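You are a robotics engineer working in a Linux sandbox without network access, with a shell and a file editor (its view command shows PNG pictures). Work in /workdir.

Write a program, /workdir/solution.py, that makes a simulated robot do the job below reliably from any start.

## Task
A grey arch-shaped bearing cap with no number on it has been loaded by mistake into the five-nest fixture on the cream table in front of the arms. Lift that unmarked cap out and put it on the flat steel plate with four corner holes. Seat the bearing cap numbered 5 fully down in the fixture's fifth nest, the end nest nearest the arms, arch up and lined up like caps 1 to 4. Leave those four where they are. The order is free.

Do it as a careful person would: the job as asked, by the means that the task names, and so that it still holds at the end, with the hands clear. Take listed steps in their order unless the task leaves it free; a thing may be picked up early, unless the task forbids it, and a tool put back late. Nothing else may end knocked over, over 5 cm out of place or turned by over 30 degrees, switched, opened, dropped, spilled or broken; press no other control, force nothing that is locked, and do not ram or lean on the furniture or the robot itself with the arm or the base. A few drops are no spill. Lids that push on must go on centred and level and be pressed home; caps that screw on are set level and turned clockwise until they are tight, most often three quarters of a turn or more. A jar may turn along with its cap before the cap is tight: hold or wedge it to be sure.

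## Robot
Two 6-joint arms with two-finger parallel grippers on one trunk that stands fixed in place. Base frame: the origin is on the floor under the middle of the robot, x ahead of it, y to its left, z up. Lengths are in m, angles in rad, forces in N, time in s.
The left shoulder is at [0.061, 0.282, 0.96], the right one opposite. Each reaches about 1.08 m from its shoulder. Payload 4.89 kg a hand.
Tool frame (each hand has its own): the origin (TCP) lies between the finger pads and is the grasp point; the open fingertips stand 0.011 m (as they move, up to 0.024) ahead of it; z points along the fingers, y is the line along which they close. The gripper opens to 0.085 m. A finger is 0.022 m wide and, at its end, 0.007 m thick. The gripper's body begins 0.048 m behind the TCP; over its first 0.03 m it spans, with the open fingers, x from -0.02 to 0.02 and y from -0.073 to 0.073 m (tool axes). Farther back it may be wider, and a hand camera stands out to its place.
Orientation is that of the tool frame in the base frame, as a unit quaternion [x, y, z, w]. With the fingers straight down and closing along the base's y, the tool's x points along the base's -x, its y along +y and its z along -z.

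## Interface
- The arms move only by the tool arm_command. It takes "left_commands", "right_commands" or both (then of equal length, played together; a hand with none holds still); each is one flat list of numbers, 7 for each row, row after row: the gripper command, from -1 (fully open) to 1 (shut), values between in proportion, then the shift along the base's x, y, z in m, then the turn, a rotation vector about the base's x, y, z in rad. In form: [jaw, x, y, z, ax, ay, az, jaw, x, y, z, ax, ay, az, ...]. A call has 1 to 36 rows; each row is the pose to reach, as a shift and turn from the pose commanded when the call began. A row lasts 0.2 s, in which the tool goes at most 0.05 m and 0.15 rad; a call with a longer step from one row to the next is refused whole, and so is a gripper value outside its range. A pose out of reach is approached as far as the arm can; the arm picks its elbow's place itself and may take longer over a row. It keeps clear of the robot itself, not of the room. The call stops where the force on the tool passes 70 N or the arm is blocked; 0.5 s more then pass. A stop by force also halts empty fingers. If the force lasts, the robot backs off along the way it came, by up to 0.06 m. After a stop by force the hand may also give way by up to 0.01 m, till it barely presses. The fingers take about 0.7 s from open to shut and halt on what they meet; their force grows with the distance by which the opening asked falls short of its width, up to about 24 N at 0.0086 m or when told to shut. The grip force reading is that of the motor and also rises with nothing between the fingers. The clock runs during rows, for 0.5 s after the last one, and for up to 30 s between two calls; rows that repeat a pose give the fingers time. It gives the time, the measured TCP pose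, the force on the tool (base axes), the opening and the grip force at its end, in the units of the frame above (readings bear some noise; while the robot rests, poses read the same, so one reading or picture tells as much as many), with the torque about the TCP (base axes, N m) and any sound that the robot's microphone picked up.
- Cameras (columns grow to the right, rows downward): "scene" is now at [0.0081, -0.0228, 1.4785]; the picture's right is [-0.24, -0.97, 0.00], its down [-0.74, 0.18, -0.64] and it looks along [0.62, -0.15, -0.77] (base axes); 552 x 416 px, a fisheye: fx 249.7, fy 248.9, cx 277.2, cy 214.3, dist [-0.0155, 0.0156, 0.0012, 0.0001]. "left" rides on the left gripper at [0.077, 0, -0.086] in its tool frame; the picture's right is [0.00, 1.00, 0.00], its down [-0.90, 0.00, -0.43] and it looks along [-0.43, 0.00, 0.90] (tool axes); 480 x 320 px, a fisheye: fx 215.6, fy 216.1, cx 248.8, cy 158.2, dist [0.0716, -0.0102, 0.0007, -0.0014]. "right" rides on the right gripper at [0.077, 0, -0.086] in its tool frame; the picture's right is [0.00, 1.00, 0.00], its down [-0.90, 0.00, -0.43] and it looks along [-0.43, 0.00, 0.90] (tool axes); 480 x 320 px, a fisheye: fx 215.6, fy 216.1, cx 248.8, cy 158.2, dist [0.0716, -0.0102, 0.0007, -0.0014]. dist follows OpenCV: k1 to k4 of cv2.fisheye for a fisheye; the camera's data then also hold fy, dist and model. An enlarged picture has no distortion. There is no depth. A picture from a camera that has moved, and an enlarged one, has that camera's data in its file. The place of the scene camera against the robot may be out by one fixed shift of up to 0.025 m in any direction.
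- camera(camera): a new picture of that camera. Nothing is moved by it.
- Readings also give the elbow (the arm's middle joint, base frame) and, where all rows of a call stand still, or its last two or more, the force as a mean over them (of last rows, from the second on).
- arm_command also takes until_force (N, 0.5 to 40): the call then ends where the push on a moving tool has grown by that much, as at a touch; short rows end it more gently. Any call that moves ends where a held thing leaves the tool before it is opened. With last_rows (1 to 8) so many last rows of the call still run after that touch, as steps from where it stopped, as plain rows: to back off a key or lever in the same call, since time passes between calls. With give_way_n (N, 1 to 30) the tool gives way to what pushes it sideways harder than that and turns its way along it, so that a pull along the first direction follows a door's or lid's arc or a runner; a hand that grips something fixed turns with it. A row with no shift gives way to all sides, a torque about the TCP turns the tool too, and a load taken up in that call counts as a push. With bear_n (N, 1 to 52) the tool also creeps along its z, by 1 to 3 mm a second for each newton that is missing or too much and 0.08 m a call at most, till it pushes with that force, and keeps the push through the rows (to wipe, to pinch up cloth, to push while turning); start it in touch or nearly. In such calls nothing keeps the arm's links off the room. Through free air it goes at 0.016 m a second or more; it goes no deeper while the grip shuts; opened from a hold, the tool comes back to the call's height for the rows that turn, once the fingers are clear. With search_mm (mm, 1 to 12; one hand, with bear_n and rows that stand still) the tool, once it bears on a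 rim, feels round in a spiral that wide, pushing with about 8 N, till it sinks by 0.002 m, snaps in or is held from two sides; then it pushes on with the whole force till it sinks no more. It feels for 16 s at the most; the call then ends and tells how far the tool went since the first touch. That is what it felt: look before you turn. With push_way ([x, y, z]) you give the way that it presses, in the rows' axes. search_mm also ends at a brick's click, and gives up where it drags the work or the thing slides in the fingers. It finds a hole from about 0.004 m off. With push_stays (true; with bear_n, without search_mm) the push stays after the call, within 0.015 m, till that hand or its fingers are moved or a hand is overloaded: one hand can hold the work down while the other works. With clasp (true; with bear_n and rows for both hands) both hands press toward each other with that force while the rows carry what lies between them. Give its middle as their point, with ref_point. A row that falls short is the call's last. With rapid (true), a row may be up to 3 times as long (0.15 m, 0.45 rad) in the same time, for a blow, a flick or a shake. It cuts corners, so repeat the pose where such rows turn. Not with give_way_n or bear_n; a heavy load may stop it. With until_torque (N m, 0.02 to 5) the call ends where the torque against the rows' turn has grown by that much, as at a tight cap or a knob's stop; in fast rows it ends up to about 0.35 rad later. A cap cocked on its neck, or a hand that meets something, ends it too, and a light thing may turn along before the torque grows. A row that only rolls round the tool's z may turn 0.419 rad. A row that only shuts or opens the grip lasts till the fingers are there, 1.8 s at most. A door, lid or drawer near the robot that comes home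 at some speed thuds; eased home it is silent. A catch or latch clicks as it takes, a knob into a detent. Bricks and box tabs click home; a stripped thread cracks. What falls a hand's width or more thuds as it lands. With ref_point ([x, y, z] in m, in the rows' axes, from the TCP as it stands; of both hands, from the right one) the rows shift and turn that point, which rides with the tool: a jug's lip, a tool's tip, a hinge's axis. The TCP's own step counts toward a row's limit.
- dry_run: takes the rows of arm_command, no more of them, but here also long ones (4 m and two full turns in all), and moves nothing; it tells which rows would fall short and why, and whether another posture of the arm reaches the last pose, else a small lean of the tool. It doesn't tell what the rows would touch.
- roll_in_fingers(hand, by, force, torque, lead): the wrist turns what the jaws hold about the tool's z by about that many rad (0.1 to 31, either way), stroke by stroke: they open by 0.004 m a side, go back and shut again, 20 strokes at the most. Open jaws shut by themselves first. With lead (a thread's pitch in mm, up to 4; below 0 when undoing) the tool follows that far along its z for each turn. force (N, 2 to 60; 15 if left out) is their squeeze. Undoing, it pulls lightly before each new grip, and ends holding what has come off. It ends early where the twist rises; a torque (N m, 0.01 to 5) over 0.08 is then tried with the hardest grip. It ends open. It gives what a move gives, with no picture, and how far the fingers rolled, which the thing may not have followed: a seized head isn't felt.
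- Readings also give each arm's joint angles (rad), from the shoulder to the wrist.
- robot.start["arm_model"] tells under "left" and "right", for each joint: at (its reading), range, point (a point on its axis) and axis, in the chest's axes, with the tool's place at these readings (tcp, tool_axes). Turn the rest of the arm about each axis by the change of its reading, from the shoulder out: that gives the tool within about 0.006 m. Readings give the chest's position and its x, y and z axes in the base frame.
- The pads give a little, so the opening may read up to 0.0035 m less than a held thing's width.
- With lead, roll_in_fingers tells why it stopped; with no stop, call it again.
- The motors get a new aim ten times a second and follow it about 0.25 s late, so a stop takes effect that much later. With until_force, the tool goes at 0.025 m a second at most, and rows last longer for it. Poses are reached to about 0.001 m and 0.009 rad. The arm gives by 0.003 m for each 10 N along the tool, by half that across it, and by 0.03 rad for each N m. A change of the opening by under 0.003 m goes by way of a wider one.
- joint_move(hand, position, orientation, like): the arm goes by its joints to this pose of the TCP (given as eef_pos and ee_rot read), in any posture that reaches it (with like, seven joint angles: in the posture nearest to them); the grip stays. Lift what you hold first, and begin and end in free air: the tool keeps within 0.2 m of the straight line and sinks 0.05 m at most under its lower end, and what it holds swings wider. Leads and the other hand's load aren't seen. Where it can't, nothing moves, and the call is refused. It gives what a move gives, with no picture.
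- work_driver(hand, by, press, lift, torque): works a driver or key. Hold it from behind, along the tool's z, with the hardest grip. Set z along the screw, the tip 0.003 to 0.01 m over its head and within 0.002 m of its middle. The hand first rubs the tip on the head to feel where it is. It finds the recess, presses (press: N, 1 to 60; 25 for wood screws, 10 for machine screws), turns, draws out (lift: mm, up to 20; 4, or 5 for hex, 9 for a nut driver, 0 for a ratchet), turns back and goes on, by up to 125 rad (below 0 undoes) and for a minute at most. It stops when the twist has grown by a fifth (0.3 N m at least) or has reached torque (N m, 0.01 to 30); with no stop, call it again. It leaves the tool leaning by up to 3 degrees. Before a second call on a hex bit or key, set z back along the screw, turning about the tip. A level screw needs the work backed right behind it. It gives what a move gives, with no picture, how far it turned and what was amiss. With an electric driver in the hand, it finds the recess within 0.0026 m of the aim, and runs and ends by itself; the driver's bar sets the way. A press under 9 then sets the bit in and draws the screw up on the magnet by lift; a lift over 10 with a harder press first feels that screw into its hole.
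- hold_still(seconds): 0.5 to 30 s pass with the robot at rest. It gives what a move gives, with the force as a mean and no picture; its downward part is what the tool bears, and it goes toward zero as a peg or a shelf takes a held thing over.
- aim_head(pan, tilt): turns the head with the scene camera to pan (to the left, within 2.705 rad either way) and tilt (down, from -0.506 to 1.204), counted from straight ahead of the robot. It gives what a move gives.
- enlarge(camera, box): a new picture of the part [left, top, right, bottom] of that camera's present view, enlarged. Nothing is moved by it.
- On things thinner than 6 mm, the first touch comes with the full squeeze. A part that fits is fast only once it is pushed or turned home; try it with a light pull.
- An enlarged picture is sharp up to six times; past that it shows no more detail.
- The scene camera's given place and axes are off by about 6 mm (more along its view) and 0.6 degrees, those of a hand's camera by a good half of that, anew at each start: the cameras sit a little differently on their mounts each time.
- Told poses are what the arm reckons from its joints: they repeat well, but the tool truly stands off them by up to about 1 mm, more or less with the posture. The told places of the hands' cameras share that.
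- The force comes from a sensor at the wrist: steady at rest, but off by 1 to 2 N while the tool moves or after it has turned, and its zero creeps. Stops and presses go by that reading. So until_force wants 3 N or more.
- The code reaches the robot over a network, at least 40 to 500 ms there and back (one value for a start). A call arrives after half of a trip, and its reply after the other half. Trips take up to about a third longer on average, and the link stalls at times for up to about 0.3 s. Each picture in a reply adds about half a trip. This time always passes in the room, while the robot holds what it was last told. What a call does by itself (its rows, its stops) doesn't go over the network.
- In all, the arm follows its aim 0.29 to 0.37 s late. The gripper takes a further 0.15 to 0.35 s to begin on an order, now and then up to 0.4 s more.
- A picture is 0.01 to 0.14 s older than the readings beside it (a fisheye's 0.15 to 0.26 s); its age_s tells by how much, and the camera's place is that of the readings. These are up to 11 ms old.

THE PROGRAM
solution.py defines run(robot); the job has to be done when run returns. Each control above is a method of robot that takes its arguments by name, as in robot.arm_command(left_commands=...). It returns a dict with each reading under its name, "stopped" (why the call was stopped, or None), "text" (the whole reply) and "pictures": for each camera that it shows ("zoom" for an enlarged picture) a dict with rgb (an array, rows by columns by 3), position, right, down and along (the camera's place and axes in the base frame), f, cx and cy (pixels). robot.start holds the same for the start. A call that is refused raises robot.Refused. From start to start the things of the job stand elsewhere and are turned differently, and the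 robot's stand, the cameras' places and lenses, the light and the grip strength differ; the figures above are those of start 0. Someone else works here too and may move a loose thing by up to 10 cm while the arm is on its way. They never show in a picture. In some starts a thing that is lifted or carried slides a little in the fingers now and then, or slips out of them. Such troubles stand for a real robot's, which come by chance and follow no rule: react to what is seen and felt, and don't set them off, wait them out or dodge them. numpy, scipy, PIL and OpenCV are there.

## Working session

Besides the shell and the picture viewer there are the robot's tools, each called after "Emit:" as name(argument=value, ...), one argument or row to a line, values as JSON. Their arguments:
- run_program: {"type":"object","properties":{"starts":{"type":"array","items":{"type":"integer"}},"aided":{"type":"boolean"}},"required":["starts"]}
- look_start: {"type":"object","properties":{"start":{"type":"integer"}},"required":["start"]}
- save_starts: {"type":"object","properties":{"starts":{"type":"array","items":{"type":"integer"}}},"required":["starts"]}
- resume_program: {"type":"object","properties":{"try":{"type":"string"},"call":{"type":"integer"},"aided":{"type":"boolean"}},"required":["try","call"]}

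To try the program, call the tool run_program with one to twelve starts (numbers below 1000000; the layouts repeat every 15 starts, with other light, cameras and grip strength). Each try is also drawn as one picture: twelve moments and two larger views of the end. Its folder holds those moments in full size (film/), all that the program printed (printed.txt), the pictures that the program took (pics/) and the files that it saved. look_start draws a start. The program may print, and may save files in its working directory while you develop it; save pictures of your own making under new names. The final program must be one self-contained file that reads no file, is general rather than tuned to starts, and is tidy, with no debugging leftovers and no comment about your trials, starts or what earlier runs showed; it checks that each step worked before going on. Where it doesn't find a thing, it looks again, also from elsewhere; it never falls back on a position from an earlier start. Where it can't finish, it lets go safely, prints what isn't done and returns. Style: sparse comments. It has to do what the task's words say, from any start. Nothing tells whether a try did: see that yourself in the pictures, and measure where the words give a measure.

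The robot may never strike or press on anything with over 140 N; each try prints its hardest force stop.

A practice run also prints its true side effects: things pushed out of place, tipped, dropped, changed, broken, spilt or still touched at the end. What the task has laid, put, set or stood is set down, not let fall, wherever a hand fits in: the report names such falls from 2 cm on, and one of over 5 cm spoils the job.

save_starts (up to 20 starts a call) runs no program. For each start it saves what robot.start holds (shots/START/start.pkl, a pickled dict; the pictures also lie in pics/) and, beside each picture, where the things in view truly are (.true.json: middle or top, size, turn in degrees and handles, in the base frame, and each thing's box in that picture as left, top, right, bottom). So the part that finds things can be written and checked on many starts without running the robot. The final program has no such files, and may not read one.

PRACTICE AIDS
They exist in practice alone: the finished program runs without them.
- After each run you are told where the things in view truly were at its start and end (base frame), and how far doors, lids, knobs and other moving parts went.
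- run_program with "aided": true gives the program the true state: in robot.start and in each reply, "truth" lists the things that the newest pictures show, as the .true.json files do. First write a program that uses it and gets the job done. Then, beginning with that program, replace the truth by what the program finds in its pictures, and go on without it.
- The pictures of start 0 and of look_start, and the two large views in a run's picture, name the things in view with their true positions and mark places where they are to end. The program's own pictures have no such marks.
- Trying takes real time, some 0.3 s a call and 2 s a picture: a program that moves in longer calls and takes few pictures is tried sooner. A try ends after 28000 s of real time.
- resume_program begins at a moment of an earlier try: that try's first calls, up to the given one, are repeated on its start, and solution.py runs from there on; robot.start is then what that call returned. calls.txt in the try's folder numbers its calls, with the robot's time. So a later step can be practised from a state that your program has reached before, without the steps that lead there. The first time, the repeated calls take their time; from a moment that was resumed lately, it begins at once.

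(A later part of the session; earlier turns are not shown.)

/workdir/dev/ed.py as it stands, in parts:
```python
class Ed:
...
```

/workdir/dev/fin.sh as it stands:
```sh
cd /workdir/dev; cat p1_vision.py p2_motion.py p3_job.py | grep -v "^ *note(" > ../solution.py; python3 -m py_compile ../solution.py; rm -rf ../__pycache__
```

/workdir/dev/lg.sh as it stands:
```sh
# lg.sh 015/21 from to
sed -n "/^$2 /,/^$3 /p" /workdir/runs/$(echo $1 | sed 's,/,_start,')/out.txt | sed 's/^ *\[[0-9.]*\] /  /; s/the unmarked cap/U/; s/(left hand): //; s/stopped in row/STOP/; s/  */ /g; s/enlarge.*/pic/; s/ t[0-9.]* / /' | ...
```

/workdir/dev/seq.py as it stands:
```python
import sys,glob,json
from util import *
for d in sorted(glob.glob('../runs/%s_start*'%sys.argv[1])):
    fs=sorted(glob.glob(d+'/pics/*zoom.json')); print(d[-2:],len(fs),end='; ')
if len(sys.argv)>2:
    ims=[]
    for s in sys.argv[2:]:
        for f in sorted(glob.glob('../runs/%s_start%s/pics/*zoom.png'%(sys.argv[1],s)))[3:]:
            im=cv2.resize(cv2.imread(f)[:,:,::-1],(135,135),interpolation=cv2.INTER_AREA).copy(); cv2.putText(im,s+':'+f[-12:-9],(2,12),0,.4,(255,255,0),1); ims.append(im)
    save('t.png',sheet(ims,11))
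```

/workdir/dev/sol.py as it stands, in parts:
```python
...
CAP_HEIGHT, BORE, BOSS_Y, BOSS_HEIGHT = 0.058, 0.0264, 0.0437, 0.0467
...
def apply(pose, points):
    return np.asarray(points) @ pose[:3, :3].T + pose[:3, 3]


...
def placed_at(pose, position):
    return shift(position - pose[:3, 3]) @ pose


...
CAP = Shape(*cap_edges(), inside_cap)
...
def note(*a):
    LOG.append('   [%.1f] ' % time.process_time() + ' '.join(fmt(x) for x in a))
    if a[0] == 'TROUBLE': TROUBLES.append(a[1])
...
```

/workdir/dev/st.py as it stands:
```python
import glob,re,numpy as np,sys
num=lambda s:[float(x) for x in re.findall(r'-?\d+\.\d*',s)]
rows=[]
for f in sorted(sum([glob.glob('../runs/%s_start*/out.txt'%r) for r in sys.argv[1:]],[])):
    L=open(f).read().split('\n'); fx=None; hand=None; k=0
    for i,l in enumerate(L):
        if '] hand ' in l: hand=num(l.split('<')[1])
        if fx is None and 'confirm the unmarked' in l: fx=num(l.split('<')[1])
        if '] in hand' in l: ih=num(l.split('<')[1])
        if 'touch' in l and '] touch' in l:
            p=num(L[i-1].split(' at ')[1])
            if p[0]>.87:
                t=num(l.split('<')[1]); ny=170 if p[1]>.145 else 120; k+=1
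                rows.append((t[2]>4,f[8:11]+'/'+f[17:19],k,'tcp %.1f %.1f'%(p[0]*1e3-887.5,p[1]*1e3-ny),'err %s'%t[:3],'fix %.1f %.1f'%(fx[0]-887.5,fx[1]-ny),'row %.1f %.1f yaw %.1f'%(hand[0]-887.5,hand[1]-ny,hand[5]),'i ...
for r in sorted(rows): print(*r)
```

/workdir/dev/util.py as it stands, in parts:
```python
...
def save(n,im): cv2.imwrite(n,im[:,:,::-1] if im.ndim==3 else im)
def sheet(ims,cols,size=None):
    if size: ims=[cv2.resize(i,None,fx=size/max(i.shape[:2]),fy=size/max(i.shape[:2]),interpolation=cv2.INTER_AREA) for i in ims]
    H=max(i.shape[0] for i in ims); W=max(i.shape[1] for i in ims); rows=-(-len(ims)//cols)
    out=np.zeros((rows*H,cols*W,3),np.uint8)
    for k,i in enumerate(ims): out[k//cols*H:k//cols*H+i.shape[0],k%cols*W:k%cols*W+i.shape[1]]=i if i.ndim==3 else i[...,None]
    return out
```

Emit:
run_program(
  starts=[68,69,70,71,72,73,75,76,77,78,79,80],
)

```text
start 68: the program ran to its end; ended at 136 s after 65 calls; force stops 0; side effects: none; picture: runs/030_start68/film.png
truly, at the start (base frame, m): unmarked bearing cap middle [0.887, 0.17, 0.981], turned 180.0 degrees; steel end plate middle [0.7, 0.18, 0.996], turned 180.0 degrees; bearing cap middle [0.75, 0.01, 1.019], turned 180.0 degrees; fifth gantry nest top [0.888, 0.17, 0.952], turned 180.0 degrees
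truly, at the end (base frame, m): unmarked bearing cap middle [0.684, 0.18, 1.031], turned 144.0 degrees; steel end plate middle [0.7, 0.18, 0.996], turned 180.0 degrees; bearing cap middle [0.887, 0.169, 0.981], turned -180.0 degrees; fifth gantry nest top [0.888, 0.17, 0.952], turned 180.0 degrees
truly, parts that move: fifth air clamp turns from 0 (shut) to 95 (open) degrees: 95 at the start, 95 to 95 on the way, 95 at the end; fourth air clamp turns from 0 (shut) to 95 (open) degrees: 95 at the start, 95 to 95 on the way, 95 at the end; third air clamp turns from 0 (shut) to 95 (open) degrees: 95 at the start, 95 to 95 on the way, 95 at the end; second air clamp turns from 0 (shut) to 95 (open) degrees: 95 at the start, 95 to 95 on the way, 95 at the end
cap 5 did not come down on its place x1

start 69: the program ran to its end; ended at 125 s after 59 calls; force stops 0; side effects: none; picture: runs/030_start69/film.png
truly, at the start (base frame, m): unmarked bearing cap middle [0.887, 0.12, 0.981], turned 180.0 degrees; steel end plate middle [0.7, 0.13, 0.996], turned 180.0 degrees; bearing cap middle [0.75, -0.04, 1.019], turned 180.0 degrees; fifth gantry nest top [0.888, 0.12, 0.952], turned 180.0 degrees
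truly, at the end (base frame, m): unmarked bearing cap middle [0.684, 0.129, 1.031], turned 144.0 degrees; steel end plate middle [0.7, 0.13, 0.996], turned 180.0 degrees; bearing cap middle [0.887, 0.12, 0.981], turned 180.0 degrees; fifth gantry nest top [0.888, 0.12, 0.952], turned 180.0 degrees
truly, parts that move: fifth air clamp turns from 0 (shut) to 95 (open) degrees: 95 at the start, 95 to 95 on the way, 95 at the end; fourth air clamp turns from 0 (shut) to 95 (open) degrees: 95 at the start, 95 to 95 on the way, 95 at the end; third air clamp turns from 0 (shut) to 95 (open) degrees: 95 at the start, 95 to 95 on the way, 95 at the end; second air clamp turns from 0 (shut) to 95 (open) degrees: 95 at the start, 95 to 95 on the way, 95 at the end

start 70: the program ran to its end; ended at 131 s after 57 calls; force stops 0; side effects: none; picture: runs/030_start70/film.png
truly, at the start (base frame, m): unmarked bearing cap middle [0.887, 0.17, 0.981], turned 180.0 degrees; steel end plate middle [0.7, 0.18, 0.996], turned 180.0 degrees; bearing cap middle [0.75, 0.01, 1.019], turned 180.0 degrees; fifth gantry nest top [0.888, 0.17, 0.952], turned 180.0 degrees
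truly, at the end (base frame, m): unmarked bearing cap middle [0.684, 0.18, 1.031], turned 144.0 degrees; steel end plate middle [0.7, 0.18, 0.996], turned 180.0 degrees; bearing cap middle [0.887, 0.169, 0.981], turned 180.0 degrees; fifth gantry nest top [0.888, 0.17, 0.952], turned 180.0 degrees
truly, parts that move: fifth air clamp turns from 0 (shut) to 95 (open) degrees: 95 at the start, 95 to 95 on the way, 95 at the end; fourth air clamp turns from 0 (shut) to 95 (open) degrees: 95 at the start, 95 to 95 on the way, 95 at the end; third air clamp turns from 0 (shut) to 95 (open) degrees: 95 at the start, 95 to 95 on the way, 95 at the end

start 71: the program ran to its end; ended at 134 s after 57 calls; force stops 0; side effects: none; picture: runs/030_start71/film.png
truly, at the start (base frame, m): unmarked bearing cap middle [0.887, 0.12, 0.981], turned 180.0 degrees; steel end plate middle [0.7, 0.13, 0.996], turned 180.0 degrees; bearing cap middle [0.75, -0.04, 1.019], turned 180.0 degrees; fifth gantry nest top [0.888, 0.12, 0.952], turned 180.0 degrees
truly, at the end (base frame, m): unmarked bearing cap middle [0.685, 0.129, 1.031], turned 144.0 degrees; steel end plate middle [0.7, 0.13, 0.996], turned 180.0 degrees; bearing cap middle [0.887, 0.12, 0.981], turned -180.0 degrees; fifth gantry nest top [0.888, 0.12, 0.952], turned 180.0 degrees
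truly, parts that move: fifth air clamp turns from 0 (shut) to 95 (open) degrees: 95 at the start, 95 to 95 on the way, 95 at the end; fourth air clamp turns from 0 (shut) to 95 (open) degrees: 95 at the start, 95 to 95 on the way, 95 at the end; third air clamp turns from 0 (shut) to 95 (open) degrees: 95 at the start, 95 to 95 on the way, 95 at the end; second air clamp turns from 0 (shut) to 95 (open) degrees: 95 at the start, 95 to 95 on the way, 95 at the end

start 72: the program ran to its end; ended at 250 s after 109 calls; force stops 0; side effects: none; picture: runs/030_start72/film.png
truly, at the start (base frame, m): unmarked bearing cap middle [0.887, 0.17, 0.981], turned 180.0 degrees; steel end plate middle [0.7, 0.18, 0.996], turned 180.0 degrees; bearing cap middle [0.75, 0.01, 1.019], turned 180.0 degrees; fifth gantry nest top [0.888, 0.17, 0.952], turned 180.0 degrees
truly, at the end (base frame, m): unmarked bearing cap middle [0.684, 0.179, 1.031], turned 144.0 degrees; steel end plate middle [0.698, 0.18, 0.996], turned 179.0 degrees; bearing cap middle [0.888, 0.169, 0.981], turned 0.0 degrees; fifth gantry nest top [0.888, 0.17, 0.952], turned 180.0 degrees
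truly, parts that move: fifth air clamp turns from 0 (shut) to 95 (open) degrees: 95 at the start, 95 to 95 on the way, 95 at the end; fourth air clamp turns from 0 (shut) to 95 (open) degrees: 95 at the start, 95 to 95 on the way, 95 at the end; third air clamp turns from 0 (shut) to 95 (open) degrees: 95 at the start, 95 to 95 on the way, 95 at the end; second air clamp turns from 0 (shut) to 95 (open) degrees: 95 at the start, 95 to 95 on the way, 95 at the end
cap 5 slipped out of the fingers x1; the arm was stopped on its way x1; cap 5 did not come down on its place x2

start 73: the program ran to its end; ended at 120 s after 57 calls; force stops 0; side effects: none; picture: runs/030_start73/film.png
truly, at the start (base frame, m): unmarked bearing cap middle [0.887, 0.12, 0.981], turned -180.0 degrees; steel end plate middle [0.7, 0.13, 0.996], turned -180.0 degrees; bearing cap middle [0.75, -0.04, 1.019], turned -180.0 degrees; fifth gantry nest top [0.888, 0.12, 0.952], turned -180.0 degrees
truly, at the end (base frame, m): unmarked bearing cap middle [0.684, 0.129, 1.031], turned 144.0 degrees; steel end plate middle [0.7, 0.13, 0.996], turned 180.0 degrees; bearing cap middle [0.887, 0.121, 0.981], turned 180.0 degrees; fifth gantry nest top [0.888, 0.12, 0.952], turned -180.0 degrees
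truly, parts that move: fifth air clamp turns from 0 (shut) to 95 (open) degrees: 95 at the start, 95 to 95 on the way, 95 at the end; fourth air clamp turns from 0 (shut) to 95 (open) degrees: 95 at the start, 95 to 95 on the way, 95 at the end; third air clamp turns from 0 (shut) to 95 (open) degrees: 95 at the start, 95 to 95 on the way, 95 at the end; second air clamp turns from 0 (shut) to 95 (open) degrees: 95 at the start, 95 to 95 on the way, 95 at the end

start 75: the program ran to its end; ended at 114 s after 57 calls; force stops 0; side effects: none; picture: runs/030_start75/film.png
truly, at the start (base frame, m): unmarked bearing cap middle [0.887, 0.17, 0.981], turned 180.0 degrees; steel end plate middle [0.7, 0.18, 0.996], turned 180.0 degrees; bearing cap middle [0.732, 0.029, 1.019], turned -28.0 degrees; fifth gantry nest top [0.888, 0.17, 0.952], turned 180.0 degrees
truly, at the end (base frame, m): unmarked bearing cap middle [0.685, 0.178, 1.031], turned 144.0 degrees; steel end plate middle [0.7, 0.18, 0.996], turned 180.0 degrees; bearing cap middle [0.887, 0.17, 0.981], turned 0.0 degrees; fifth gantry nest top [0.888, 0.17, 0.952], turned 180.0 degrees
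truly, parts that move: fifth air clamp turns from 0 (shut) to 95 (open) degrees: 95 at the start, 95 to 95 on the way, 95 at the end; fourth air clamp turns from 0 (shut) to 95 (open) degrees: 95 at the start, 95 to 95 on the way, 95 at the end; third air clamp turns from 0 (shut) to 95 (open) degrees: 95 at the start, 95 to 95 on the way, 95 at the end; second air clamp turns from 0 (shut) to 95 (open) degrees: 95 at the start, 95 to 95 on the way, 95 at the end

start 76: the program ran to its end; ended at 137 s after 59 calls; force stops 0; side effects: none; picture: runs/030_start76/film.png
truly, at the start (base frame, m): unmarked bearing cap middle [0.887, 0.17, 0.981], turned 180.0 degrees; steel end plate middle [0.7, 0.18, 0.996], turned 180.0 degrees; bearing cap middle [0.732, 0.042, 1.019], turned 2.0 degrees; fifth gantry nest top [0.888, 0.17, 0.952], turned 180.0 degrees
truly, at the end (base frame, m): unmarked bearing cap middle [0.685, 0.179, 1.031], turned 144.0 degrees; steel end plate middle [0.7, 0.18, 0.996], turned 180.0 degrees; bearing cap middle [0.887, 0.169, 0.981], turned 0.0 degrees; fifth gantry nest top [0.888, 0.17, 0.952], turned 180.0 degrees
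truly, parts that move: fifth air clamp turns from 0 (shut) to 95 (open) degrees: 95 at the start, 95 to 95 on the way, 95 at the end; fourth air clamp turns from 0 (shut) to 95 (open) degrees: 95 at the start, 95 to 95 on the way, 95 at the end; third air clamp turns from 0 (shut) to 95 (open) degrees: 95 at the start, 95 to 95 on the way, 95 at the end; second air clamp turns from 0 (shut) to 95 (open) degrees: 95 at the start, 95 to 95 on the way, 95 at the end

start 77: the program ran to its end; ended at 119 s after 57 calls; force stops 0; side effects: none; picture: runs/030_start77/film.png
truly, at the start (base frame, m): unmarked bearing cap middle [0.887, 0.17, 0.981], turned 180.0 degrees; steel end plate middle [0.7, 0.18, 0.996], turned 180.0 degrees; bearing cap middle [0.731, 0.012, 1.019], turned 162.0 degrees; fifth gantry nest top [0.888, 0.17, 0.952], turned 180.0 degrees
truly, at the end (base frame, m): unmarked bearing cap middle [0.684, 0.179, 1.031], turned 144.0 degrees; steel end plate middle [0.7, 0.18, 0.996], turned 180.0 degrees; bearing cap middle [0.887, 0.17, 0.981], turned 180.0 degrees; fifth gantry nest top [0.888, 0.17, 0.952], turned 180.0 degrees
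truly, parts that move: fifth air clamp turns from 0 (shut) to 95 (open) degrees: 95 at the start, 95 to 95 on the way, 95 at the end; fourth air clamp turns from 0 (shut) to 95 (open) degrees: 95 at the start, 95 to 95 on the way, 95 at the end; third air clamp turns from 0 (shut) to 95 (open) degrees: 95 at the start, 95 to 95 on the way, 95 at the end; second air clamp turns from 0 (shut) to 95 (open) degrees: 95 at the start, 95 to 95 on the way, 95 at the end

start 78: the program ran to its end; ended at 151 s after 75 calls; force stops 0; side effects: none; picture: runs/030_start78/film.png
truly, at the start (base frame, m): unmarked bearing cap middle [0.887, 0.17, 0.981], turned 180.0 degrees; steel end plate middle [0.7, 0.18, 0.996], turned 180.0 degrees; bearing cap middle [0.73, 0.043, 1.019], turned 17.0 degrees; fifth gantry nest top [0.888, 0.17, 0.952], turned 180.0 degrees
truly, at the end (base frame, m): unmarked bearing cap middle [0.684, 0.178, 1.031], turned 144.0 degrees; steel end plate middle [0.7, 0.18, 0.996], turned 180.0 degrees; bearing cap middle [0.887, 0.169, 0.981], turned 0.0 degrees; fifth gantry nest top [0.888, 0.17, 0.952], turned 180.0 degrees
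truly, parts that move: fifth air clamp turns from 0 (shut) to 95 (open) degrees: 95 at the start, 95 to 95 on the way, 95 at the end; fourth air clamp turns from 0 (shut) to 95 (open) degrees: 95 at the start, 95 to 95 on the way, 95 at the end; third air clamp turns from 0 (shut) to 95 (open) degrees: 95 at the start, 95 to 95 on the way, 95 at the end; second air clamp turns from 0 (shut) to 95 (open) degrees: 95 at the start, 95 to 95 on the way, 95 at the end
cap 5 slipped out of the fingers x1

start 79: the program ran to its end; ended at 130 s after 57 calls; force stops 0; side effects: none; picture: runs/030_start79/film.png
truly, at the start (base frame, m): unmarked bearing cap middle [0.887, 0.17, 0.981], turned 180.0 degrees; steel end plate middle [0.7, 0.18, 0.996], turned 180.0 degrees; bearing cap middle [0.738, 0.04, 1.019], turned 161.0 degrees; fifth gantry nest top [0.888, 0.17, 0.952], turned 180.0 degrees
truly, at the end (base frame, m): unmarked bearing cap middle [0.684, 0.179, 1.031], turned 144.0 degrees; steel end plate middle [0.7, 0.18, 0.996], turned 180.0 degrees; bearing cap middle [0.886, 0.168, 0.981], turned 180.0 degrees; fifth gantry nest top [0.888, 0.17, 0.952], turned 180.0 degrees
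truly, parts that move: fifth air clamp turns from 0 (shut) to 95 (open) degrees: 95 at the start, 95 to 95 on the way, 95 at the end; fourth air clamp turns from 0 (shut) to 95 (open) degrees: 95 at the start, 95 to 95 on the way, 95 at the end; third air clamp turns from 0 (shut) to 95 (open) degrees: 95 at the start, 95 to 95 on the way, 95 at the end; second air clamp turns from 0 (shut) to 95 (open) degrees: 95 at the start, 95 to 95 on the way, 95 at the end

start 80: the program ran to its end; ended at 116 s after 57 calls; force stops 0; side effects: none; picture: runs/030_start80/film.png
truly, at the start (base frame, m): unmarked bearing cap middle [0.887, 0.12, 0.981], turned 180.0 degrees; steel end plate middle [0.7, 0.13, 0.996], turned 180.0 degrees; bearing cap middle [0.731, -0.036, 1.019], turned 163.0 degrees; fifth gantry nest top [0.888, 0.12, 0.952], turned 180.0 degrees; fifth air clamp middle [0.888, 0.01, 1.086], turned to 95.0 degrees (shut 0.0, open 95.0)
truly, at the end (base frame, m): unmarked bearing cap middle [0.685, 0.128, 1.031], turned 144.0 degrees; steel end plate middle [0.7, 0.13, 0.996], turned 180.0 degrees; bearing cap middle [0.887, 0.119, 0.981], turned 180.0 degrees; fifth gantry nest top [0.888, 0.12, 0.952], turned 180.0 degrees
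truly, parts that move: fifth air clamp turns from 0 (shut) to 95 (open) degrees: 95 at the start, 95 to 95 on the way, 95 at the end; fourth air clamp turns from 0 (shut) to 95 (open) degrees: 95 at the start, 95 to 95 on the way, 95 at the end; third air clamp turns from 0 (shut) to 95 (open) degrees: 95 at the start, 95 to 95 on the way, 95 at the end; second air clamp turns from 0 (shut) to 95 (open) degrees: 95 at the start, 95 to 95 on the way, 95 at the end
```

```bash
cd /workdir/dev; sh fin.sh; python3 st.py 030 | cut -c1-70
```

```text
False 030/68 2 tcp -0.4 1.3 err [0.6, -0.5, 0.6] fix -1.6 0.3 row -1.1
False 030/69 1 tcp -1.1 3.3 err [-0.1, 0.2, 0.2] fix -1.0 -1.2 row -0.
False 030/70 1 tcp -0.2 2.9 err [-0.6, -0.1, 1.4] fix -0.3 1.5 row 0.3
False 030/71 1 tcp -1.0 2.0 err [-0.1, 0.2, 1.1] fix -1.4 -0.9 row -0.
False 030/72 3 tcp 0.2 -0.8 err [-0.2, 0.7, 0.0] fix -2.0 -0.4 row -0.
False 030/73 1 tcp -0.4 3.3 err [0.4, 0.3, 1.2] fix -1.3 0.3 row -1.1 
False 030/75 1 tcp 0.2 3.3 err [0.2, 0.1, 1.3] fix -0.8 1.5 row -0.4 1
False 030/76 1 tcp -0.1 1.7 err [1.2, 0.1, 0.9] fix -1.5 -0.4 row -0.2
False 030/77 1 tcp -0.7 2.8 err [-0.1, -0.3, 0.9] fix -1.2 -0.3 row -0
False 030/78 1 tcp -0.6 -1.5 err [-0.1, -0.2, 0.6] fix -0.6 -1.3 row -
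False 030/79 1 tcp -1.3 -1.5 err [0.3, -0.8, 1.2] fix -2.3 -1.8 row -1
False 030/80 1 tcp -0.4 1.7 err [-0.0, -0.6, 1.1] fix -1.1 -0.8 row -0
True 030/68 1 tcp -1.3 1.5 err [-0.3, 0.1, 17.9] fix -1.6 0.3 row -1.1
True 030/72 1 tcp -1.2 -1.4 err [0.1, 0.1, 17.9] fix -2.0 -0.4 row -0.
True 030/72 2 tcp -1.1 -1.6 err [0.3, -0.0, 17.2] fix -2.0 -0.4 row -0
```

```bash
cd /workdir/dev; python3 - <<'E'
from ed import Ed
e=Ed('p3_job.py')
e('''            self.fixture = placed_at(self.fixture, self.unmarked.middle - CAP.middle)
''','''            # The nest hides the cap's feet; the tops of its bosses mark the nest's place.
            self.fixture = placed_at(self.fixture, apply(self.unmarked.pose, top) - top)
''')
e('''        self.unmarked.pose = self.fixture
''','''        self.unmarked.pose, top = self.fixture, BOSS_HEIGHT * Z
''')
E
sh fin.sh; sh lg.sh 030/72 42 88 | grep -v "^[0-9]* pic\|home?" | cut -c1-95
```

```text
 in hand 0.794 <[-0.5 0.4 0.5] [-0.8 0.1 0. ]>
43 rows 13 at [0.8859, 0.1724, 1.0503] F [-0.1, 0.0, -0.2] w 0.0000 
 TROUBLE cap 5 slipped out of the fingers
44 rows 3 20 at [0.8859, 0.1725, 1.0503] F [0.7, 0.3, -0.1] w 0.0000 STOP 1 the held thing left
 TROUBLE the arm was stopped on its way
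45 rows 3 20 at [0.886, 0.1725, 1.0584] F [0.0, -0.1, -0.9] w 0.0000 
46 rows 3 at [0.8661, 0.2036, 1.0917] F [1.3, -0.4, -0.3] w 0.0000 
 confirm cap 5 (0.266) <[ 881.2 162. 1001.9] [-23.8 -5.8 -0.9]>
49 rows 4 at [0.8593, 0.2032, 1.1531] F [0.4, -0.3, -0.2] w 0.0852 
 search cap 5 45 0.312 <[851.3 120.5 934.9] [ 3.6 -17.7 -91.3]>
 search cap 5 1872 0.635 <[854.7 168.2 946.8] [ 1.8 -73.9 -2.4]>
51 rows 5 at [0.8076, 0.2018, 1.0567] F [1.0, -0.2, 0.1] w 0.0852 
 confirm cap 5 (0.627 0.628) <[854.6 167.9 944.5] [ -1.1 -73.6 -1.1]>
 grip 15.441 (0.033 <[19.8 4.9 41. ] [ 75.3 -58.9 -58.9]> 0.061)
54 rows 6 at [0.8332, 0.1841, 1.0157] F [-0.9, 1.1, 2.4] w 0.0612 
 confirm cap 5 (0.645 0.643 0.466) <[855.1 167.8 944. ] [ -1.2 -75.2 -1. ]>
 grip 16.355 (0.033 <[13.5 3.4 41. ] [ 75.3 -58.9 -58.9]> 0.041)
58 rows 12 8 at [0.8218, 0.1721, 0.9669] F [-0.2, -0.1, -0.2] w 0.0412 
60 rows 16 20 at [0.8224, 0.1723, 1.0351] F [0.6, 0.1, -6.0] w 0.0328 
 in hand 0.553 <[ 2.4 0.5 -0.5] [ 0.1 -0. 1.4]>
62 rows 24 at [0.7367, 0.0314, 1.0852] F [6.1, 5.4, 0.0] w 0.0320 
63 rows 16 at [0.6514, 0.0263, 1.0523] F [6.3, 11.0, 7.3] w 0.0320 
 in hand 0.517 <[-1.4 -0.4 -1.5] [ 0.2 -0. 1.2]>
67 rows 8 10 at [0.6513, 0.0273, 1.0323] F [-0.1, 0.1, -3.7] w 0.0320 STOP 8 the force on the t
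 touch True 11.147 <[ 0.6 0.3 -1.2] [ 0.4 0.5 -0.2]>
69 rows 11 12 at [0.6076, 0.0228, 1.0322] F [0.3, -0.4, -0.5] w 0.0448 
70 rows 24 at [0.6621, 0.0538, 1.1194] F [-2.9, -9.6, -11.9] w 0.0448 
71 rows 9 at [0.6848, 0.0636, 1.1195] F [-5.9, -11.0, -13.9] w 0.0448 
 confirm cap 5 (0.815) <[666.5 30.8 989.8] [ -0.2 0.3 -179.7]>
 grip -0.495 (0.024 <[ 0. -2.4 50. ] [-111.6 -111.6 -27.8]> 0.052)
75 rows 3 at [0.6661, 0.0379, 1.0827] F [-4.9, -11.4, -15.2] w 0.0528 
 confirm cap 5 (0.823 0.740) <[666.6 30.7 990.1] [ -0.1 -0.2 -179.7]>
 grip -0.495 (0.024 <[ 0. -2.4 50. ] [-111.6 -111.6 -27.8]> 0.052)
78 rows 11 8 at [0.6672, 0.0328, 1.0404] F [0.1, -0.2, -0.2] w 0.0528 
80 rows 12 20 at [0.711, 0.0331, 1.0664] F [-0.4, -0.4, -7.1] w 0.0240 
 in hand 0.838 <[ 0.1 -0.5 0.6] [0.2 0. 0.1]>
82 rows 12 at [0.8867, 0.1728, 1.0511] F [-0.3, 0.4, -6.8] w 0.0240 
 in hand 0.813 <[ -0.7 3.8 -15.1] [ 6.6 0.1 -0.1]>
85 rows 6 20 at [0.8867, 0.1719, 1.0702] F [-0.2, -0.1, -6.8] w 0.0240 
87 rows 14 10 at [0.8863, 0.1686, 1.0352] F [-0.4, 0.0, -3.7] w 0.0240 STOP 10 the force on the
 touch True 0.036 <[ 0.1 0.1 17.9] [ 0.4 -0.2 -0.2]>
```

```bash
cd /workdir; awk 'length>110' solution.py; grep -c "note(" solution.py; grep -n "open(\|truth\|pickle\|json" solution.py; grep -n "#" solution.py | cut -c1-125; sed -n '/    def bring_home/,$p' solution.py; md5sum solution.py; cp solution.py dev/final.py
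```

```text
0
20:# Part sizes. A cap's frame lies under its middle: x across, y along, z up.
25:# Poses are 4 x 4 matrices.
80:# Edge models
215:# Vision
444:# Motion. Boxes are given as x, y and z from and to.
452:# The work cell, from the floor of the fifth nest. A trench lies between the rail and the nests.
459:    (-0.26, -0.115, 0.41, 0.6, -1, 1),                      # gantry post
460:    (-0.026, 0.026, -0.072, 0.072, -0.1, 0),                # fifth nest
463:    (0.067, 0.4, -0.072, 0.072, -0.1, 0.02),                # other nests and their caps
465:    (-0.05, 0.45, -0.145, -0.088, -0.1, -0.016),            # air clamps and manifold
469:    (-0.078, -0.063, -0.19, -0.08, -0.1, -0.006),           # air hose
471:    (-0.05, 0.45, 0.087, 0.14, -0.1, -0.016),               # sensor bars
482:# A tool pose in the cap's frame, the opening, how far the cap may pivot between the pads, a cost.
504:        # The inner pad's corner reaches half way up the bore.
647:            # The shorter turn would cross the wrist's stop.
734:# The job
745:# From the fifth nest: x and z of what a thing may lie on; x, y, height and slant of looks for it.
787:    # Moving
828:    # Looking
978:    # Planning
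983:        # The cap is longer than the plate is wide: askew, both feet stand wholly on it.
1067:    # Handling
1221:            # The nest hides the cap's feet; the tops of its bosses mark the nest's place.
    def bring_home(self, cap):
        """Gives None once the cap is seen at its goal, else what went wrong last."""
        problem, effort, picked_at = "it did not stay in its place", 0, 0
        while effort < PATIENCE:
            try:
                if not self.held or effort >= picked_at + PUTS_PER_GRIP:
                    self.let_go()
                    self.locate(cap)
                    near = cap is self.unmarked and norm(cap.middle - self.plate.middle) < 0.08
                    if near and not self.confirm(self.plate, cap.views[-1:]):
                        self.locate(self.plate)
                    if self.is_home(cap):
                        return None
                    if self.must_wait(cap):
                        return "the other cap is in the way"
                    picked_at = effort
                    self.pick(cap)
                self.put(cap)
                effort += 1
            except (Trouble, self.robot.Refused) as trouble:
                problem = str(trouble)
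                effort += getattr(trouble, "weight", 1)
        with suppress(Trouble):
            self.let_go()
        return problem

    def survey(self):
        for arm in reversed(self.arms):
            arm.move([arm.home])
        view = self.find_fixture()
        self.unmarked.pose, top = self.fixture, BOSS_HEIGHT * Z
        self.locate(self.unmarked)
        if norm((self.unmarked.pose - self.fixture)[:3, 3]) < 0.015:
            # The nest hides the cap's feet; the tops of its bosses mark the nest's place.
            self.fixture = placed_at(self.fixture, apply(self.unmarked.pose, top) - top)
        for thing in (self.plate, self.five):
            if not self.search(thing, view, thing.stances[0]):
                self.locate(thing)

    def swap_caps(self):
        for cap in (self.unmarked, self.five, self.unmarked):
            cap.problem = "the work was broken off"
            cap.problem = self.bring_home(cap)


def run(robot):
    job = Job(robot)
    try:
        job.survey()
        job.swap_caps()
        if job.mixed_up():
            job.swap_caps()
    except (Trouble, robot.Refused) as trouble:
        print(f"Stopped: {trouble}.")
    with suppress(Trouble, robot.Refused):
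        if job.fixture is not None:
            job.travel([job.arm.home])
    for cap, place in ((job.unmarked, "on the plate"), (job.five, "in the fifth nest")):
        if cap.problem:
            print(f"Not done: {cap.name} is not {place} ({cap.problem}).")
b9849841e7e1c12ffc86d3ae6c9846a5  solution.py
```

Emit:
run_program(
  starts=[90,91,92,93,94,95,96,97,98,99,100,101],
)

```text
start 90: the program ran to its end; ended at 119 s after 57 calls; force stops 0; side effects: none; picture: runs/031_start90/film.png
truly, at the start (base frame, m): unmarked bearing cap middle [0.887, 0.17, 0.981], turned 180.0 degrees; steel end plate middle [0.7, 0.18, 0.996], turned 180.0 degrees; bearing cap middle [0.732, 0.029, 1.019], turned -28.0 degrees; fifth gantry nest top [0.888, 0.17, 0.952], turned 180.0 degrees
truly, at the end (base frame, m): unmarked bearing cap middle [0.685, 0.178, 1.031], turned 144.0 degrees; steel end plate middle [0.7, 0.18, 0.996], turned 180.0 degrees; bearing cap middle [0.888, 0.17, 0.981], turned 0.0 degrees; fifth gantry nest top [0.888, 0.17, 0.952], turned 180.0 degrees
truly, parts that move: fifth air clamp turns from 0 (shut) to 95 (open) degrees: 95 at the start, 95 to 95 on the way, 95 at the end; fourth air clamp turns from 0 (shut) to 95 (open) degrees: 95 at the start, 95 to 95 on the way, 95 at the end; third air clamp turns from 0 (shut) to 95 (open) degrees: 95 at the start, 95 to 95 on the way, 95 at the end; second air clamp turns from 0 (shut) to 95 (open) degrees: 95 at the start, 95 to 95 on the way, 95 at the end

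start 91: the program ran to its end; ended at 126 s after 60 calls; force stops 0; side effects: none; picture: runs/031_start91/film.png
truly, at the start (base frame, m): unmarked bearing cap middle [0.887, 0.17, 0.981], turned 180.0 degrees; steel end plate middle [0.7, 0.18, 0.996], turned 180.0 degrees; bearing cap middle [0.732, 0.042, 1.019], turned 2.0 degrees; fifth gantry nest top [0.888, 0.17, 0.952], turned 180.0 degrees
truly, at the end (base frame, m): unmarked bearing cap middle [0.685, 0.179, 1.031], turned 144.0 degrees; steel end plate middle [0.7, 0.18, 0.996], turned 180.0 degrees; bearing cap middle [0.887, 0.17, 0.981], turned 0.0 degrees; fifth gantry nest top [0.888, 0.17, 0.952], turned 180.0 degrees
truly, parts that move: fifth air clamp turns from 0 (shut) to 95 (open) degrees: 95 at the start, 95 to 95 on the way, 95 at the end; fourth air clamp turns from 0 (shut) to 95 (open) degrees: 95 at the start, 95 to 95 on the way, 95 at the end; third air clamp turns from 0 (shut) to 95 (open) degrees: 95 at the start, 95 to 95 on the way, 95 at the end; second air clamp turns from 0 (shut) to 95 (open) degrees: 95 at the start, 95 to 95 on the way, 95 at the end

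start 92: the program ran to its end; ended at 177 s after 84 calls; force stops 0; side effects: none; picture: runs/031_start92/film.png
truly, at the start (base frame, m): unmarked bearing cap middle [0.887, 0.17, 0.981], turned 180.0 degrees; steel end plate middle [0.7, 0.18, 0.996], turned 180.0 degrees; bearing cap middle [0.731, 0.012, 1.019], turned 162.0 degrees; fifth gantry nest top [0.888, 0.17, 0.952], turned 180.0 degrees
truly, at the end (base frame, m): unmarked bearing cap middle [0.685, 0.179, 1.031], turned 144.0 degrees; steel end plate middle [0.7, 0.18, 0.996], turned -180.0 degrees; bearing cap middle [0.887, 0.169, 0.981], turned 180.0 degrees; fifth gantry nest top [0.888, 0.17, 0.952], turned 180.0 degrees
truly, parts that move: fifth air clamp turns from 0 (shut) to 95 (open) degrees: 95 at the start, 95 to 95 on the way, 95 at the end; fourth air clamp turns from 0 (shut) to 95 (open) degrees: 95 at the start, 95 to 95 on the way, 95 at the end; third air clamp turns from 0 (shut) to 95 (open) degrees: 95 at the start, 95 to 95 on the way, 95 at the end; second air clamp turns from 0 (shut) to 95 (open) degrees: 95 at the start, 95 to 95 on the way, 95 at the end

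start 93: the program ran to its end; ended at 134 s after 59 calls; force stops 0; side effects: none; picture: runs/031_start93/film.png
truly, at the start (base frame, m): unmarked bearing cap middle [0.887, 0.17, 0.981], turned 180.0 degrees; steel end plate middle [0.7, 0.18, 0.996], turned 180.0 degrees; bearing cap middle [0.73, 0.043, 1.019], turned 17.0 degrees; fifth gantry nest top [0.888, 0.17, 0.952], turned 180.0 degrees
truly, at the end (base frame, m): unmarked bearing cap middle [0.685, 0.179, 1.031], turned 144.0 degrees; steel end plate middle [0.7, 0.18, 0.996], turned 180.0 degrees; bearing cap middle [0.887, 0.17, 0.981], turned 0.0 degrees; fifth gantry nest top [0.888, 0.17, 0.952], turned 180.0 degrees
truly, parts that move: fifth air clamp turns from 0 (shut) to 95 (open) degrees: 95 at the start, 95 to 95 on the way, 95 at the end; fourth air clamp turns from 0 (shut) to 95 (open) degrees: 95 at the start, 95 to 95 on the way, 95 at the end; third air clamp turns from 0 (shut) to 95 (open) degrees: 95 at the start, 95 to 95 on the way, 95 at the end; second air clamp turns from 0 (shut) to 95 (open) degrees: 95 at the start, 95 to 95 on the way, 95 at the end

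start 94: the program ran to its end; ended at 151 s after 57 calls; force stops 0; side effects: none; picture: runs/031_start94/film.png
truly, at the start (base frame, m): unmarked bearing cap middle [0.887, 0.17, 0.981], turned 180.0 degrees; steel end plate middle [0.7, 0.18, 0.996], turned 180.0 degrees; bearing cap middle [0.738, 0.04, 1.019], turned 161.0 degrees; fifth gantry nest top [0.888, 0.17, 0.952], turned 180.0 degrees
truly, at the end (base frame, m): unmarked bearing cap middle [0.685, 0.179, 1.031], turned 144.0 degrees; steel end plate middle [0.7, 0.18, 0.996], turned 180.0 degrees; bearing cap middle [0.887, 0.17, 0.981], turned 180.0 degrees; fifth gantry nest top [0.888, 0.17, 0.952], turned 180.0 degrees
truly, parts that move: fifth air clamp turns from 0 (shut) to 95 (open) degrees: 95 at the start, 95 to 95 on the way, 95 at the end; fourth air clamp turns from 0 (shut) to 95 (open) degrees: 95 at the start, 95 to 95 on the way, 95 at the end; third air clamp turns from 0 (shut) to 95 (open) degrees: 95 at the start, 95 to 95 on the way, 95 at the end; second air clamp turns from 0 (shut) to 95 (open) degrees: 95 at the start, 95 to 95 on the way, 95 at the end

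start 95: the program ran to its end; ended at 133 s after 57 calls; force stops 0; side effects: none; picture: runs/031_start95/film.png
truly, at the start (base frame, m): unmarked bearing cap middle [0.887, 0.12, 0.981], turned 180.0 degrees; steel end plate middle [0.7, 0.13, 0.996], turned 180.0 degrees; bearing cap middle [0.731, -0.036, 1.019], turned 163.0 degrees; fifth gantry nest top [0.888, 0.12, 0.952], turned 180.0 degrees
truly, at the end (base frame, m): unmarked bearing cap middle [0.685, 0.128, 1.031], turned 144.0 degrees; steel end plate middle [0.7, 0.13, 0.996], turned 180.0 degrees; bearing cap middle [0.888, 0.119, 0.981], turned 179.0 degrees; fifth gantry nest top [0.888, 0.12, 0.952], turned 180.0 degrees
truly, parts that move: fifth air clamp turns from 0 (shut) to 95 (open) degrees: 95 at the start, 95 to 95 on the way, 95 at the end; fourth air clamp turns from 0 (shut) to 95 (open) degrees: 95 at the start, 95 to 95 on the way, 95 at the end; third air clamp turns from 0 (shut) to 95 (open) degrees: 95 at the start, 95 to 95 on the way, 95 at the end; second air clamp turns from 0 (shut) to 95 (open) degrees: 95 at the start, 95 to 95 on the way, 95 at the end

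start 96: the program ran to its end; ended at 130 s after 59 calls; force stops 0; side effects: none; picture: runs/031_start96/film.png
truly, at the start (base frame, m): unmarked bearing cap middle [0.887, 0.17, 0.981], turned 180.0 degrees; steel end plate middle [0.7, 0.18, 0.996], turned 180.0 degrees; bearing cap middle [0.75, 0.01, 1.019], turned 180.0 degrees; fifth gantry nest top [0.888, 0.17, 0.952], turned 180.0 degrees
truly, at the end (base frame, m): unmarked bearing cap middle [0.683, 0.18, 1.031], turned 144.0 degrees; steel end plate middle [0.7, 0.18, 0.996], turned 180.0 degrees; bearing cap middle [0.886, 0.169, 0.981], turned 180.0 degrees; fifth gantry nest top [0.888, 0.17, 0.952], turned 180.0 degrees
truly, parts that move: fifth air clamp turns from 0 (shut) to 95 (open) degrees: 95 at the start, 95 to 95 on the way, 95 at the end; fourth air clamp turns from 0 (shut) to 95 (open) degrees: 95 at the start, 95 to 95 on the way, 95 at the end; third air clamp turns from 0 (shut) to 95 (open) degrees: 95 at the start, 95 to 95 on the way, 95 at the end; second air clamp turns from 0 (shut) to 95 (open) degrees: 95 at the start, 95 to 95 on the way, 95 at the end

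start 97: the program ran to its end; ended at 124 s after 57 calls; force stops 0; side effects: none; picture: runs/031_start97/film.png
truly, at the start (base frame, m): unmarked bearing cap middle [0.887, 0.12, 0.981], turned 180.0 degrees; steel end plate middle [0.7, 0.13, 0.996], turned 180.0 degrees; bearing cap middle [0.75, -0.04, 1.019], turned 180.0 degrees; fifth gantry nest top [0.888, 0.12, 0.952], turned 180.0 degrees
truly, at the end (base frame, m): unmarked bearing cap middle [0.685, 0.129, 1.031], turned 144.0 degrees; steel end plate middle [0.7, 0.13, 0.996], turned 180.0 degrees; bearing cap middle [0.887, 0.12, 0.981], turned 180.0 degrees; fifth gantry nest top [0.888, 0.12, 0.952], turned 180.0 degrees
truly, parts that move: fifth air clamp turns from 0 (shut) to 95 (open) degrees: 95 at the start, 95 to 95 on the way, 95 at the end; fourth air clamp turns from 0 (shut) to 95 (open) degrees: 95 at the start, 95 to 95 on the way, 95 at the end; third air clamp turns from 0 (shut) to 95 (open) degrees: 95 at the start, 95 to 95 on the way, 95 at the end; second air clamp turns from 0 (shut) to 95 (open) degrees: 95 at the start, 95 to 95 on the way, 95 at the end

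start 98: the program ran to its end; ended at 129 s after 57 calls; force stops 0; side effects: none; picture: runs/031_start98/film.png
truly, at the start (base frame, m): unmarked bearing cap middle [0.887, 0.17, 0.981], turned 180.0 degrees; steel end plate middle [0.7, 0.18, 0.996], turned 180.0 degrees; bearing cap middle [0.75, 0.01, 1.019], turned 180.0 degrees; fifth gantry nest top [0.888, 0.17, 0.952], turned 180.0 degrees
truly, at the end (base frame, m): unmarked bearing cap middle [0.685, 0.179, 1.031], turned 144.0 degrees; steel end plate middle [0.7, 0.18, 0.996], turned 180.0 degrees; bearing cap middle [0.887, 0.169, 0.981], turned -180.0 degrees; fifth gantry nest top [0.888, 0.17, 0.952], turned 180.0 degrees
truly, parts that move: fifth air clamp turns from 0 (shut) to 95 (open) degrees: 95 at the start, 95 to 95 on the way, 95 at the end; fourth air clamp turns from 0 (shut) to 95 (open) degrees: 95 at the start, 95 to 95 on the way, 95 at the end; third air clamp turns from 0 (shut) to 95 (open) degrees: 95 at the start, 95 to 95 on the way, 95 at the end; second air clamp turns from 0 (shut) to 95 (open) degrees: 95 at the start, 95 to 95 on the way, 95 at the end

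start 99: the program ran to its end; ended at 124 s after 57 calls; force stops 0; side effects: none; picture: runs/031_start99/film.png
truly, at the start (base frame, m): unmarked bearing cap middle [0.887, 0.12, 0.981], turned 180.0 degrees; steel end plate middle [0.7, 0.13, 0.996], turned 180.0 degrees; bearing cap middle [0.75, -0.04, 1.019], turned 180.0 degrees; fifth gantry nest top [0.888, 0.12, 0.952], turned 180.0 degrees
truly, at the end (base frame, m): unmarked bearing cap middle [0.684, 0.129, 1.031], turned 144.0 degrees; steel end plate middle [0.7, 0.13, 0.996], turned 180.0 degrees; bearing cap middle [0.887, 0.119, 0.981], turned 180.0 degrees; fifth gantry nest top [0.888, 0.12, 0.952], turned 180.0 degrees
truly, parts that move: fifth air clamp turns from 0 (shut) to 95 (open) degrees: 95 at the start, 95 to 95 on the way, 95 at the end; fourth air clamp turns from 0 (shut) to 95 (open) degrees: 95 at the start, 95 to 95 on the way, 95 at the end; third air clamp turns from 0 (shut) to 95 (open) degrees: 95 at the start, 95 to 95 on the way, 95 at the end; second air clamp turns from 0 (shut) to 95 (open) degrees: 95 at the start, 95 to 95 on the way, 95 at the end

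start 100: the program ran to its end; ended at 132 s after 57 calls; force stops 0; side effects: none; picture: runs/031_start100/film.png
truly, at the start (base frame, m): unmarked bearing cap middle [0.887, 0.17, 0.981], turned 180.0 degrees; steel end plate middle [0.7, 0.18, 0.996], turned 180.0 degrees; bearing cap middle [0.75, 0.01, 1.019], turned 180.0 degrees; fifth gantry nest top [0.888, 0.17, 0.952], turned 180.0 degrees
truly, at the end (base frame, m): unmarked bearing cap middle [0.685, 0.18, 1.031], turned 144.0 degrees; steel end plate middle [0.7, 0.18, 0.996], turned 180.0 degrees; bearing cap middle [0.887, 0.17, 0.981], turned 180.0 degrees; fifth gantry nest top [0.888, 0.17, 0.952], turned 180.0 degrees
truly, parts that move: fifth air clamp turns from 0 (shut) to 95 (open) degrees: 95 at the start, 95 to 95 on the way, 95 at the end; fourth air clamp turns from 0 (shut) to 95 (open) degrees: 95 at the start, 95 to 95 on the way, 95 at the end; third air clamp turns from 0 (shut) to 95 (open) degrees: 95 at the start, 95 to 95 on the way, 95 at the end; second air clamp turns from 0 (shut) to 95 (open) degrees: 95 at the start, 95 to 95 on the way, 95 at the end

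start 101: the program ran to its end; ended at 138 s after 63 calls; force stops 0; side effects: none; picture: runs/031_start101/film.png
truly, at the start (base frame, m): unmarked bearing cap middle [0.887, 0.12, 0.981], turned 180.0 degrees; steel end plate middle [0.7, 0.13, 0.996], turned 180.0 degrees; bearing cap middle [0.75, -0.04, 1.019], turned 180.0 degrees; fifth gantry nest top [0.888, 0.12, 0.952], turned 180.0 degrees
truly, at the end (base frame, m): unmarked bearing cap middle [0.685, 0.129, 1.031], turned 144.0 degrees; steel end plate middle [0.7, 0.13, 0.996], turned 180.0 degrees; bearing cap middle [0.887, 0.119, 0.981], turned -180.0 degrees; fifth gantry nest top [0.888, 0.12, 0.952], turned 180.0 degrees
truly, parts that move: fifth air clamp turns from 0 (shut) to 95 (open) degrees: 95 at the start, 95 to 95 on the way, 95 at the end; fourth air clamp turns from 0 (shut) to 95 (open) degrees: 95 at the start, 95 to 95 on the way, 95 at the end; third air clamp turns from 0 (shut) to 95 (open) degrees: 95 at the start, 95 to 95 on the way, 95 at the end; second air clamp turns from 0 (shut) to 95 (open) degrees: 95 at the start, 95 to 95 on the way, 95 at the end
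```

```bash
cd /workdir/dev; python3 seq.py 031 91 92 101; cp t.png t1.png; python3 - <<'E'
import glob
from util import *
ims=[cv2.resize(cv2.imread(sorted(glob.glob(f'../runs/031_start{s}/pics/*zoom.png'))[-1])[:,:,::-1],(230,230),interpolation=cv2.INTER_AREA) for s in range(90,102)]
save('t.png',sheet(ims,6))
E
echo; cat ../runs/031_start*/printed.txt; cmp ../solution.py ../runs/031_start90/solution.py && echo same
```

```text
00 16; 01 19; 90 16; 91 17; 92 23; 93 17; 94 16; 95 16; 96 17; 97 16; 98 16; 99 16; 
same
```

View /workdir/dev/t1.png

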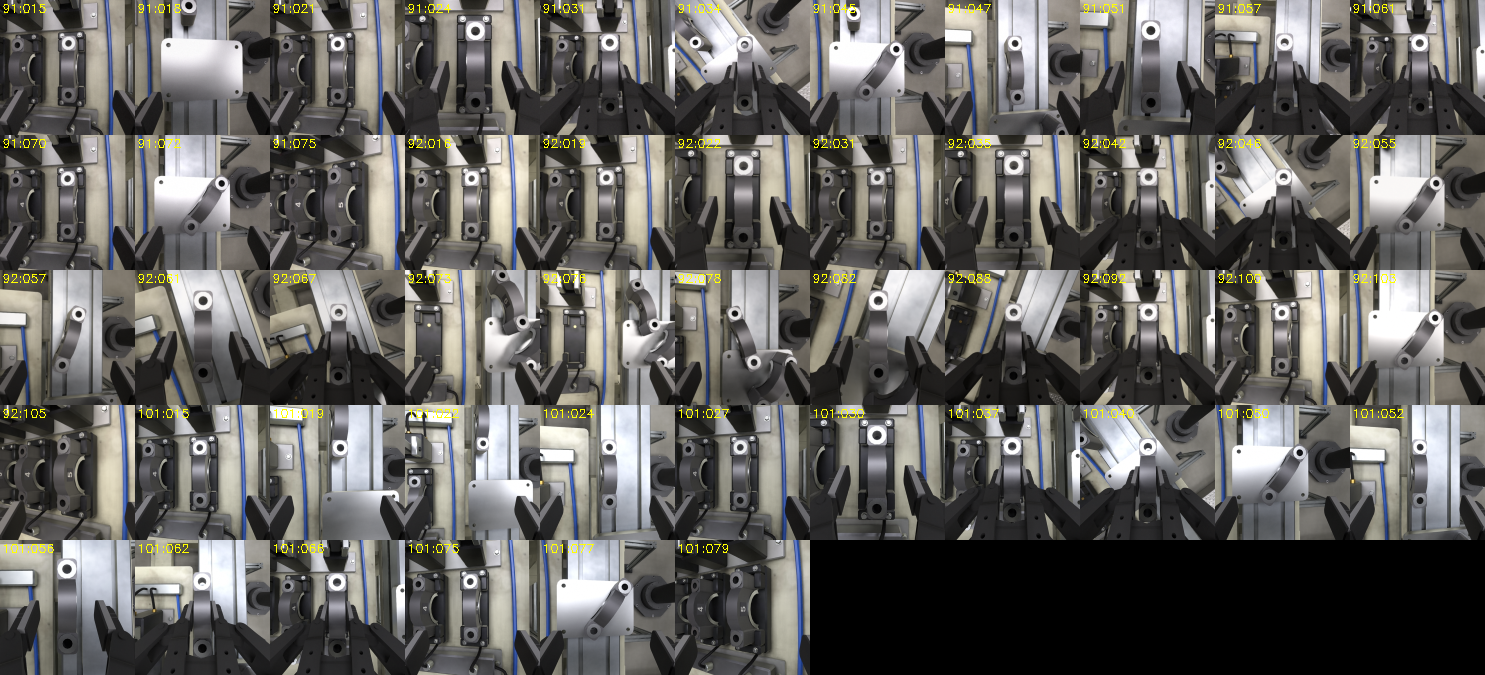

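View /workdir/dev/t.png

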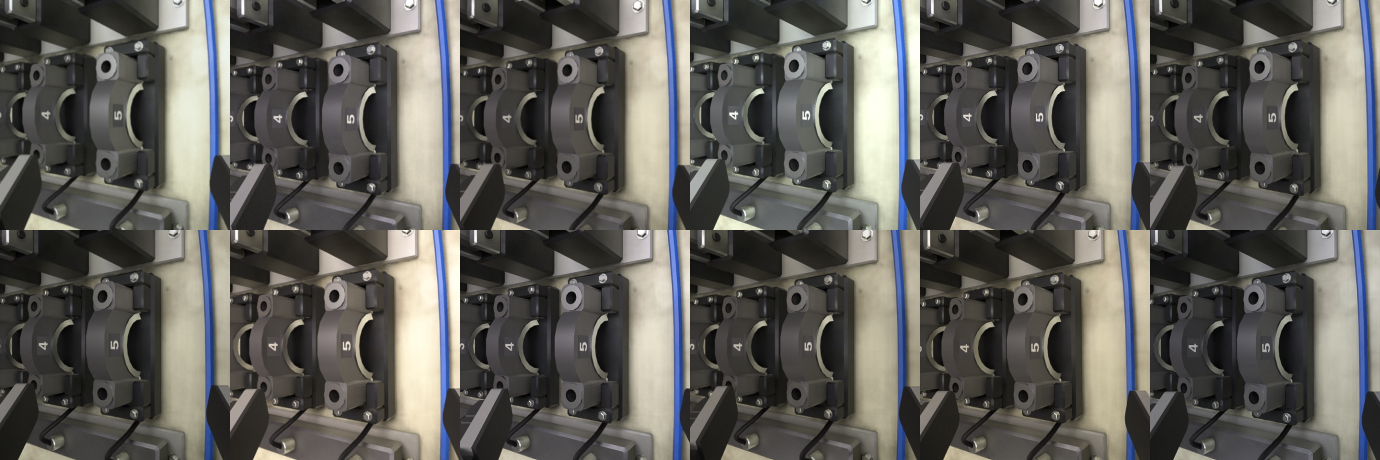

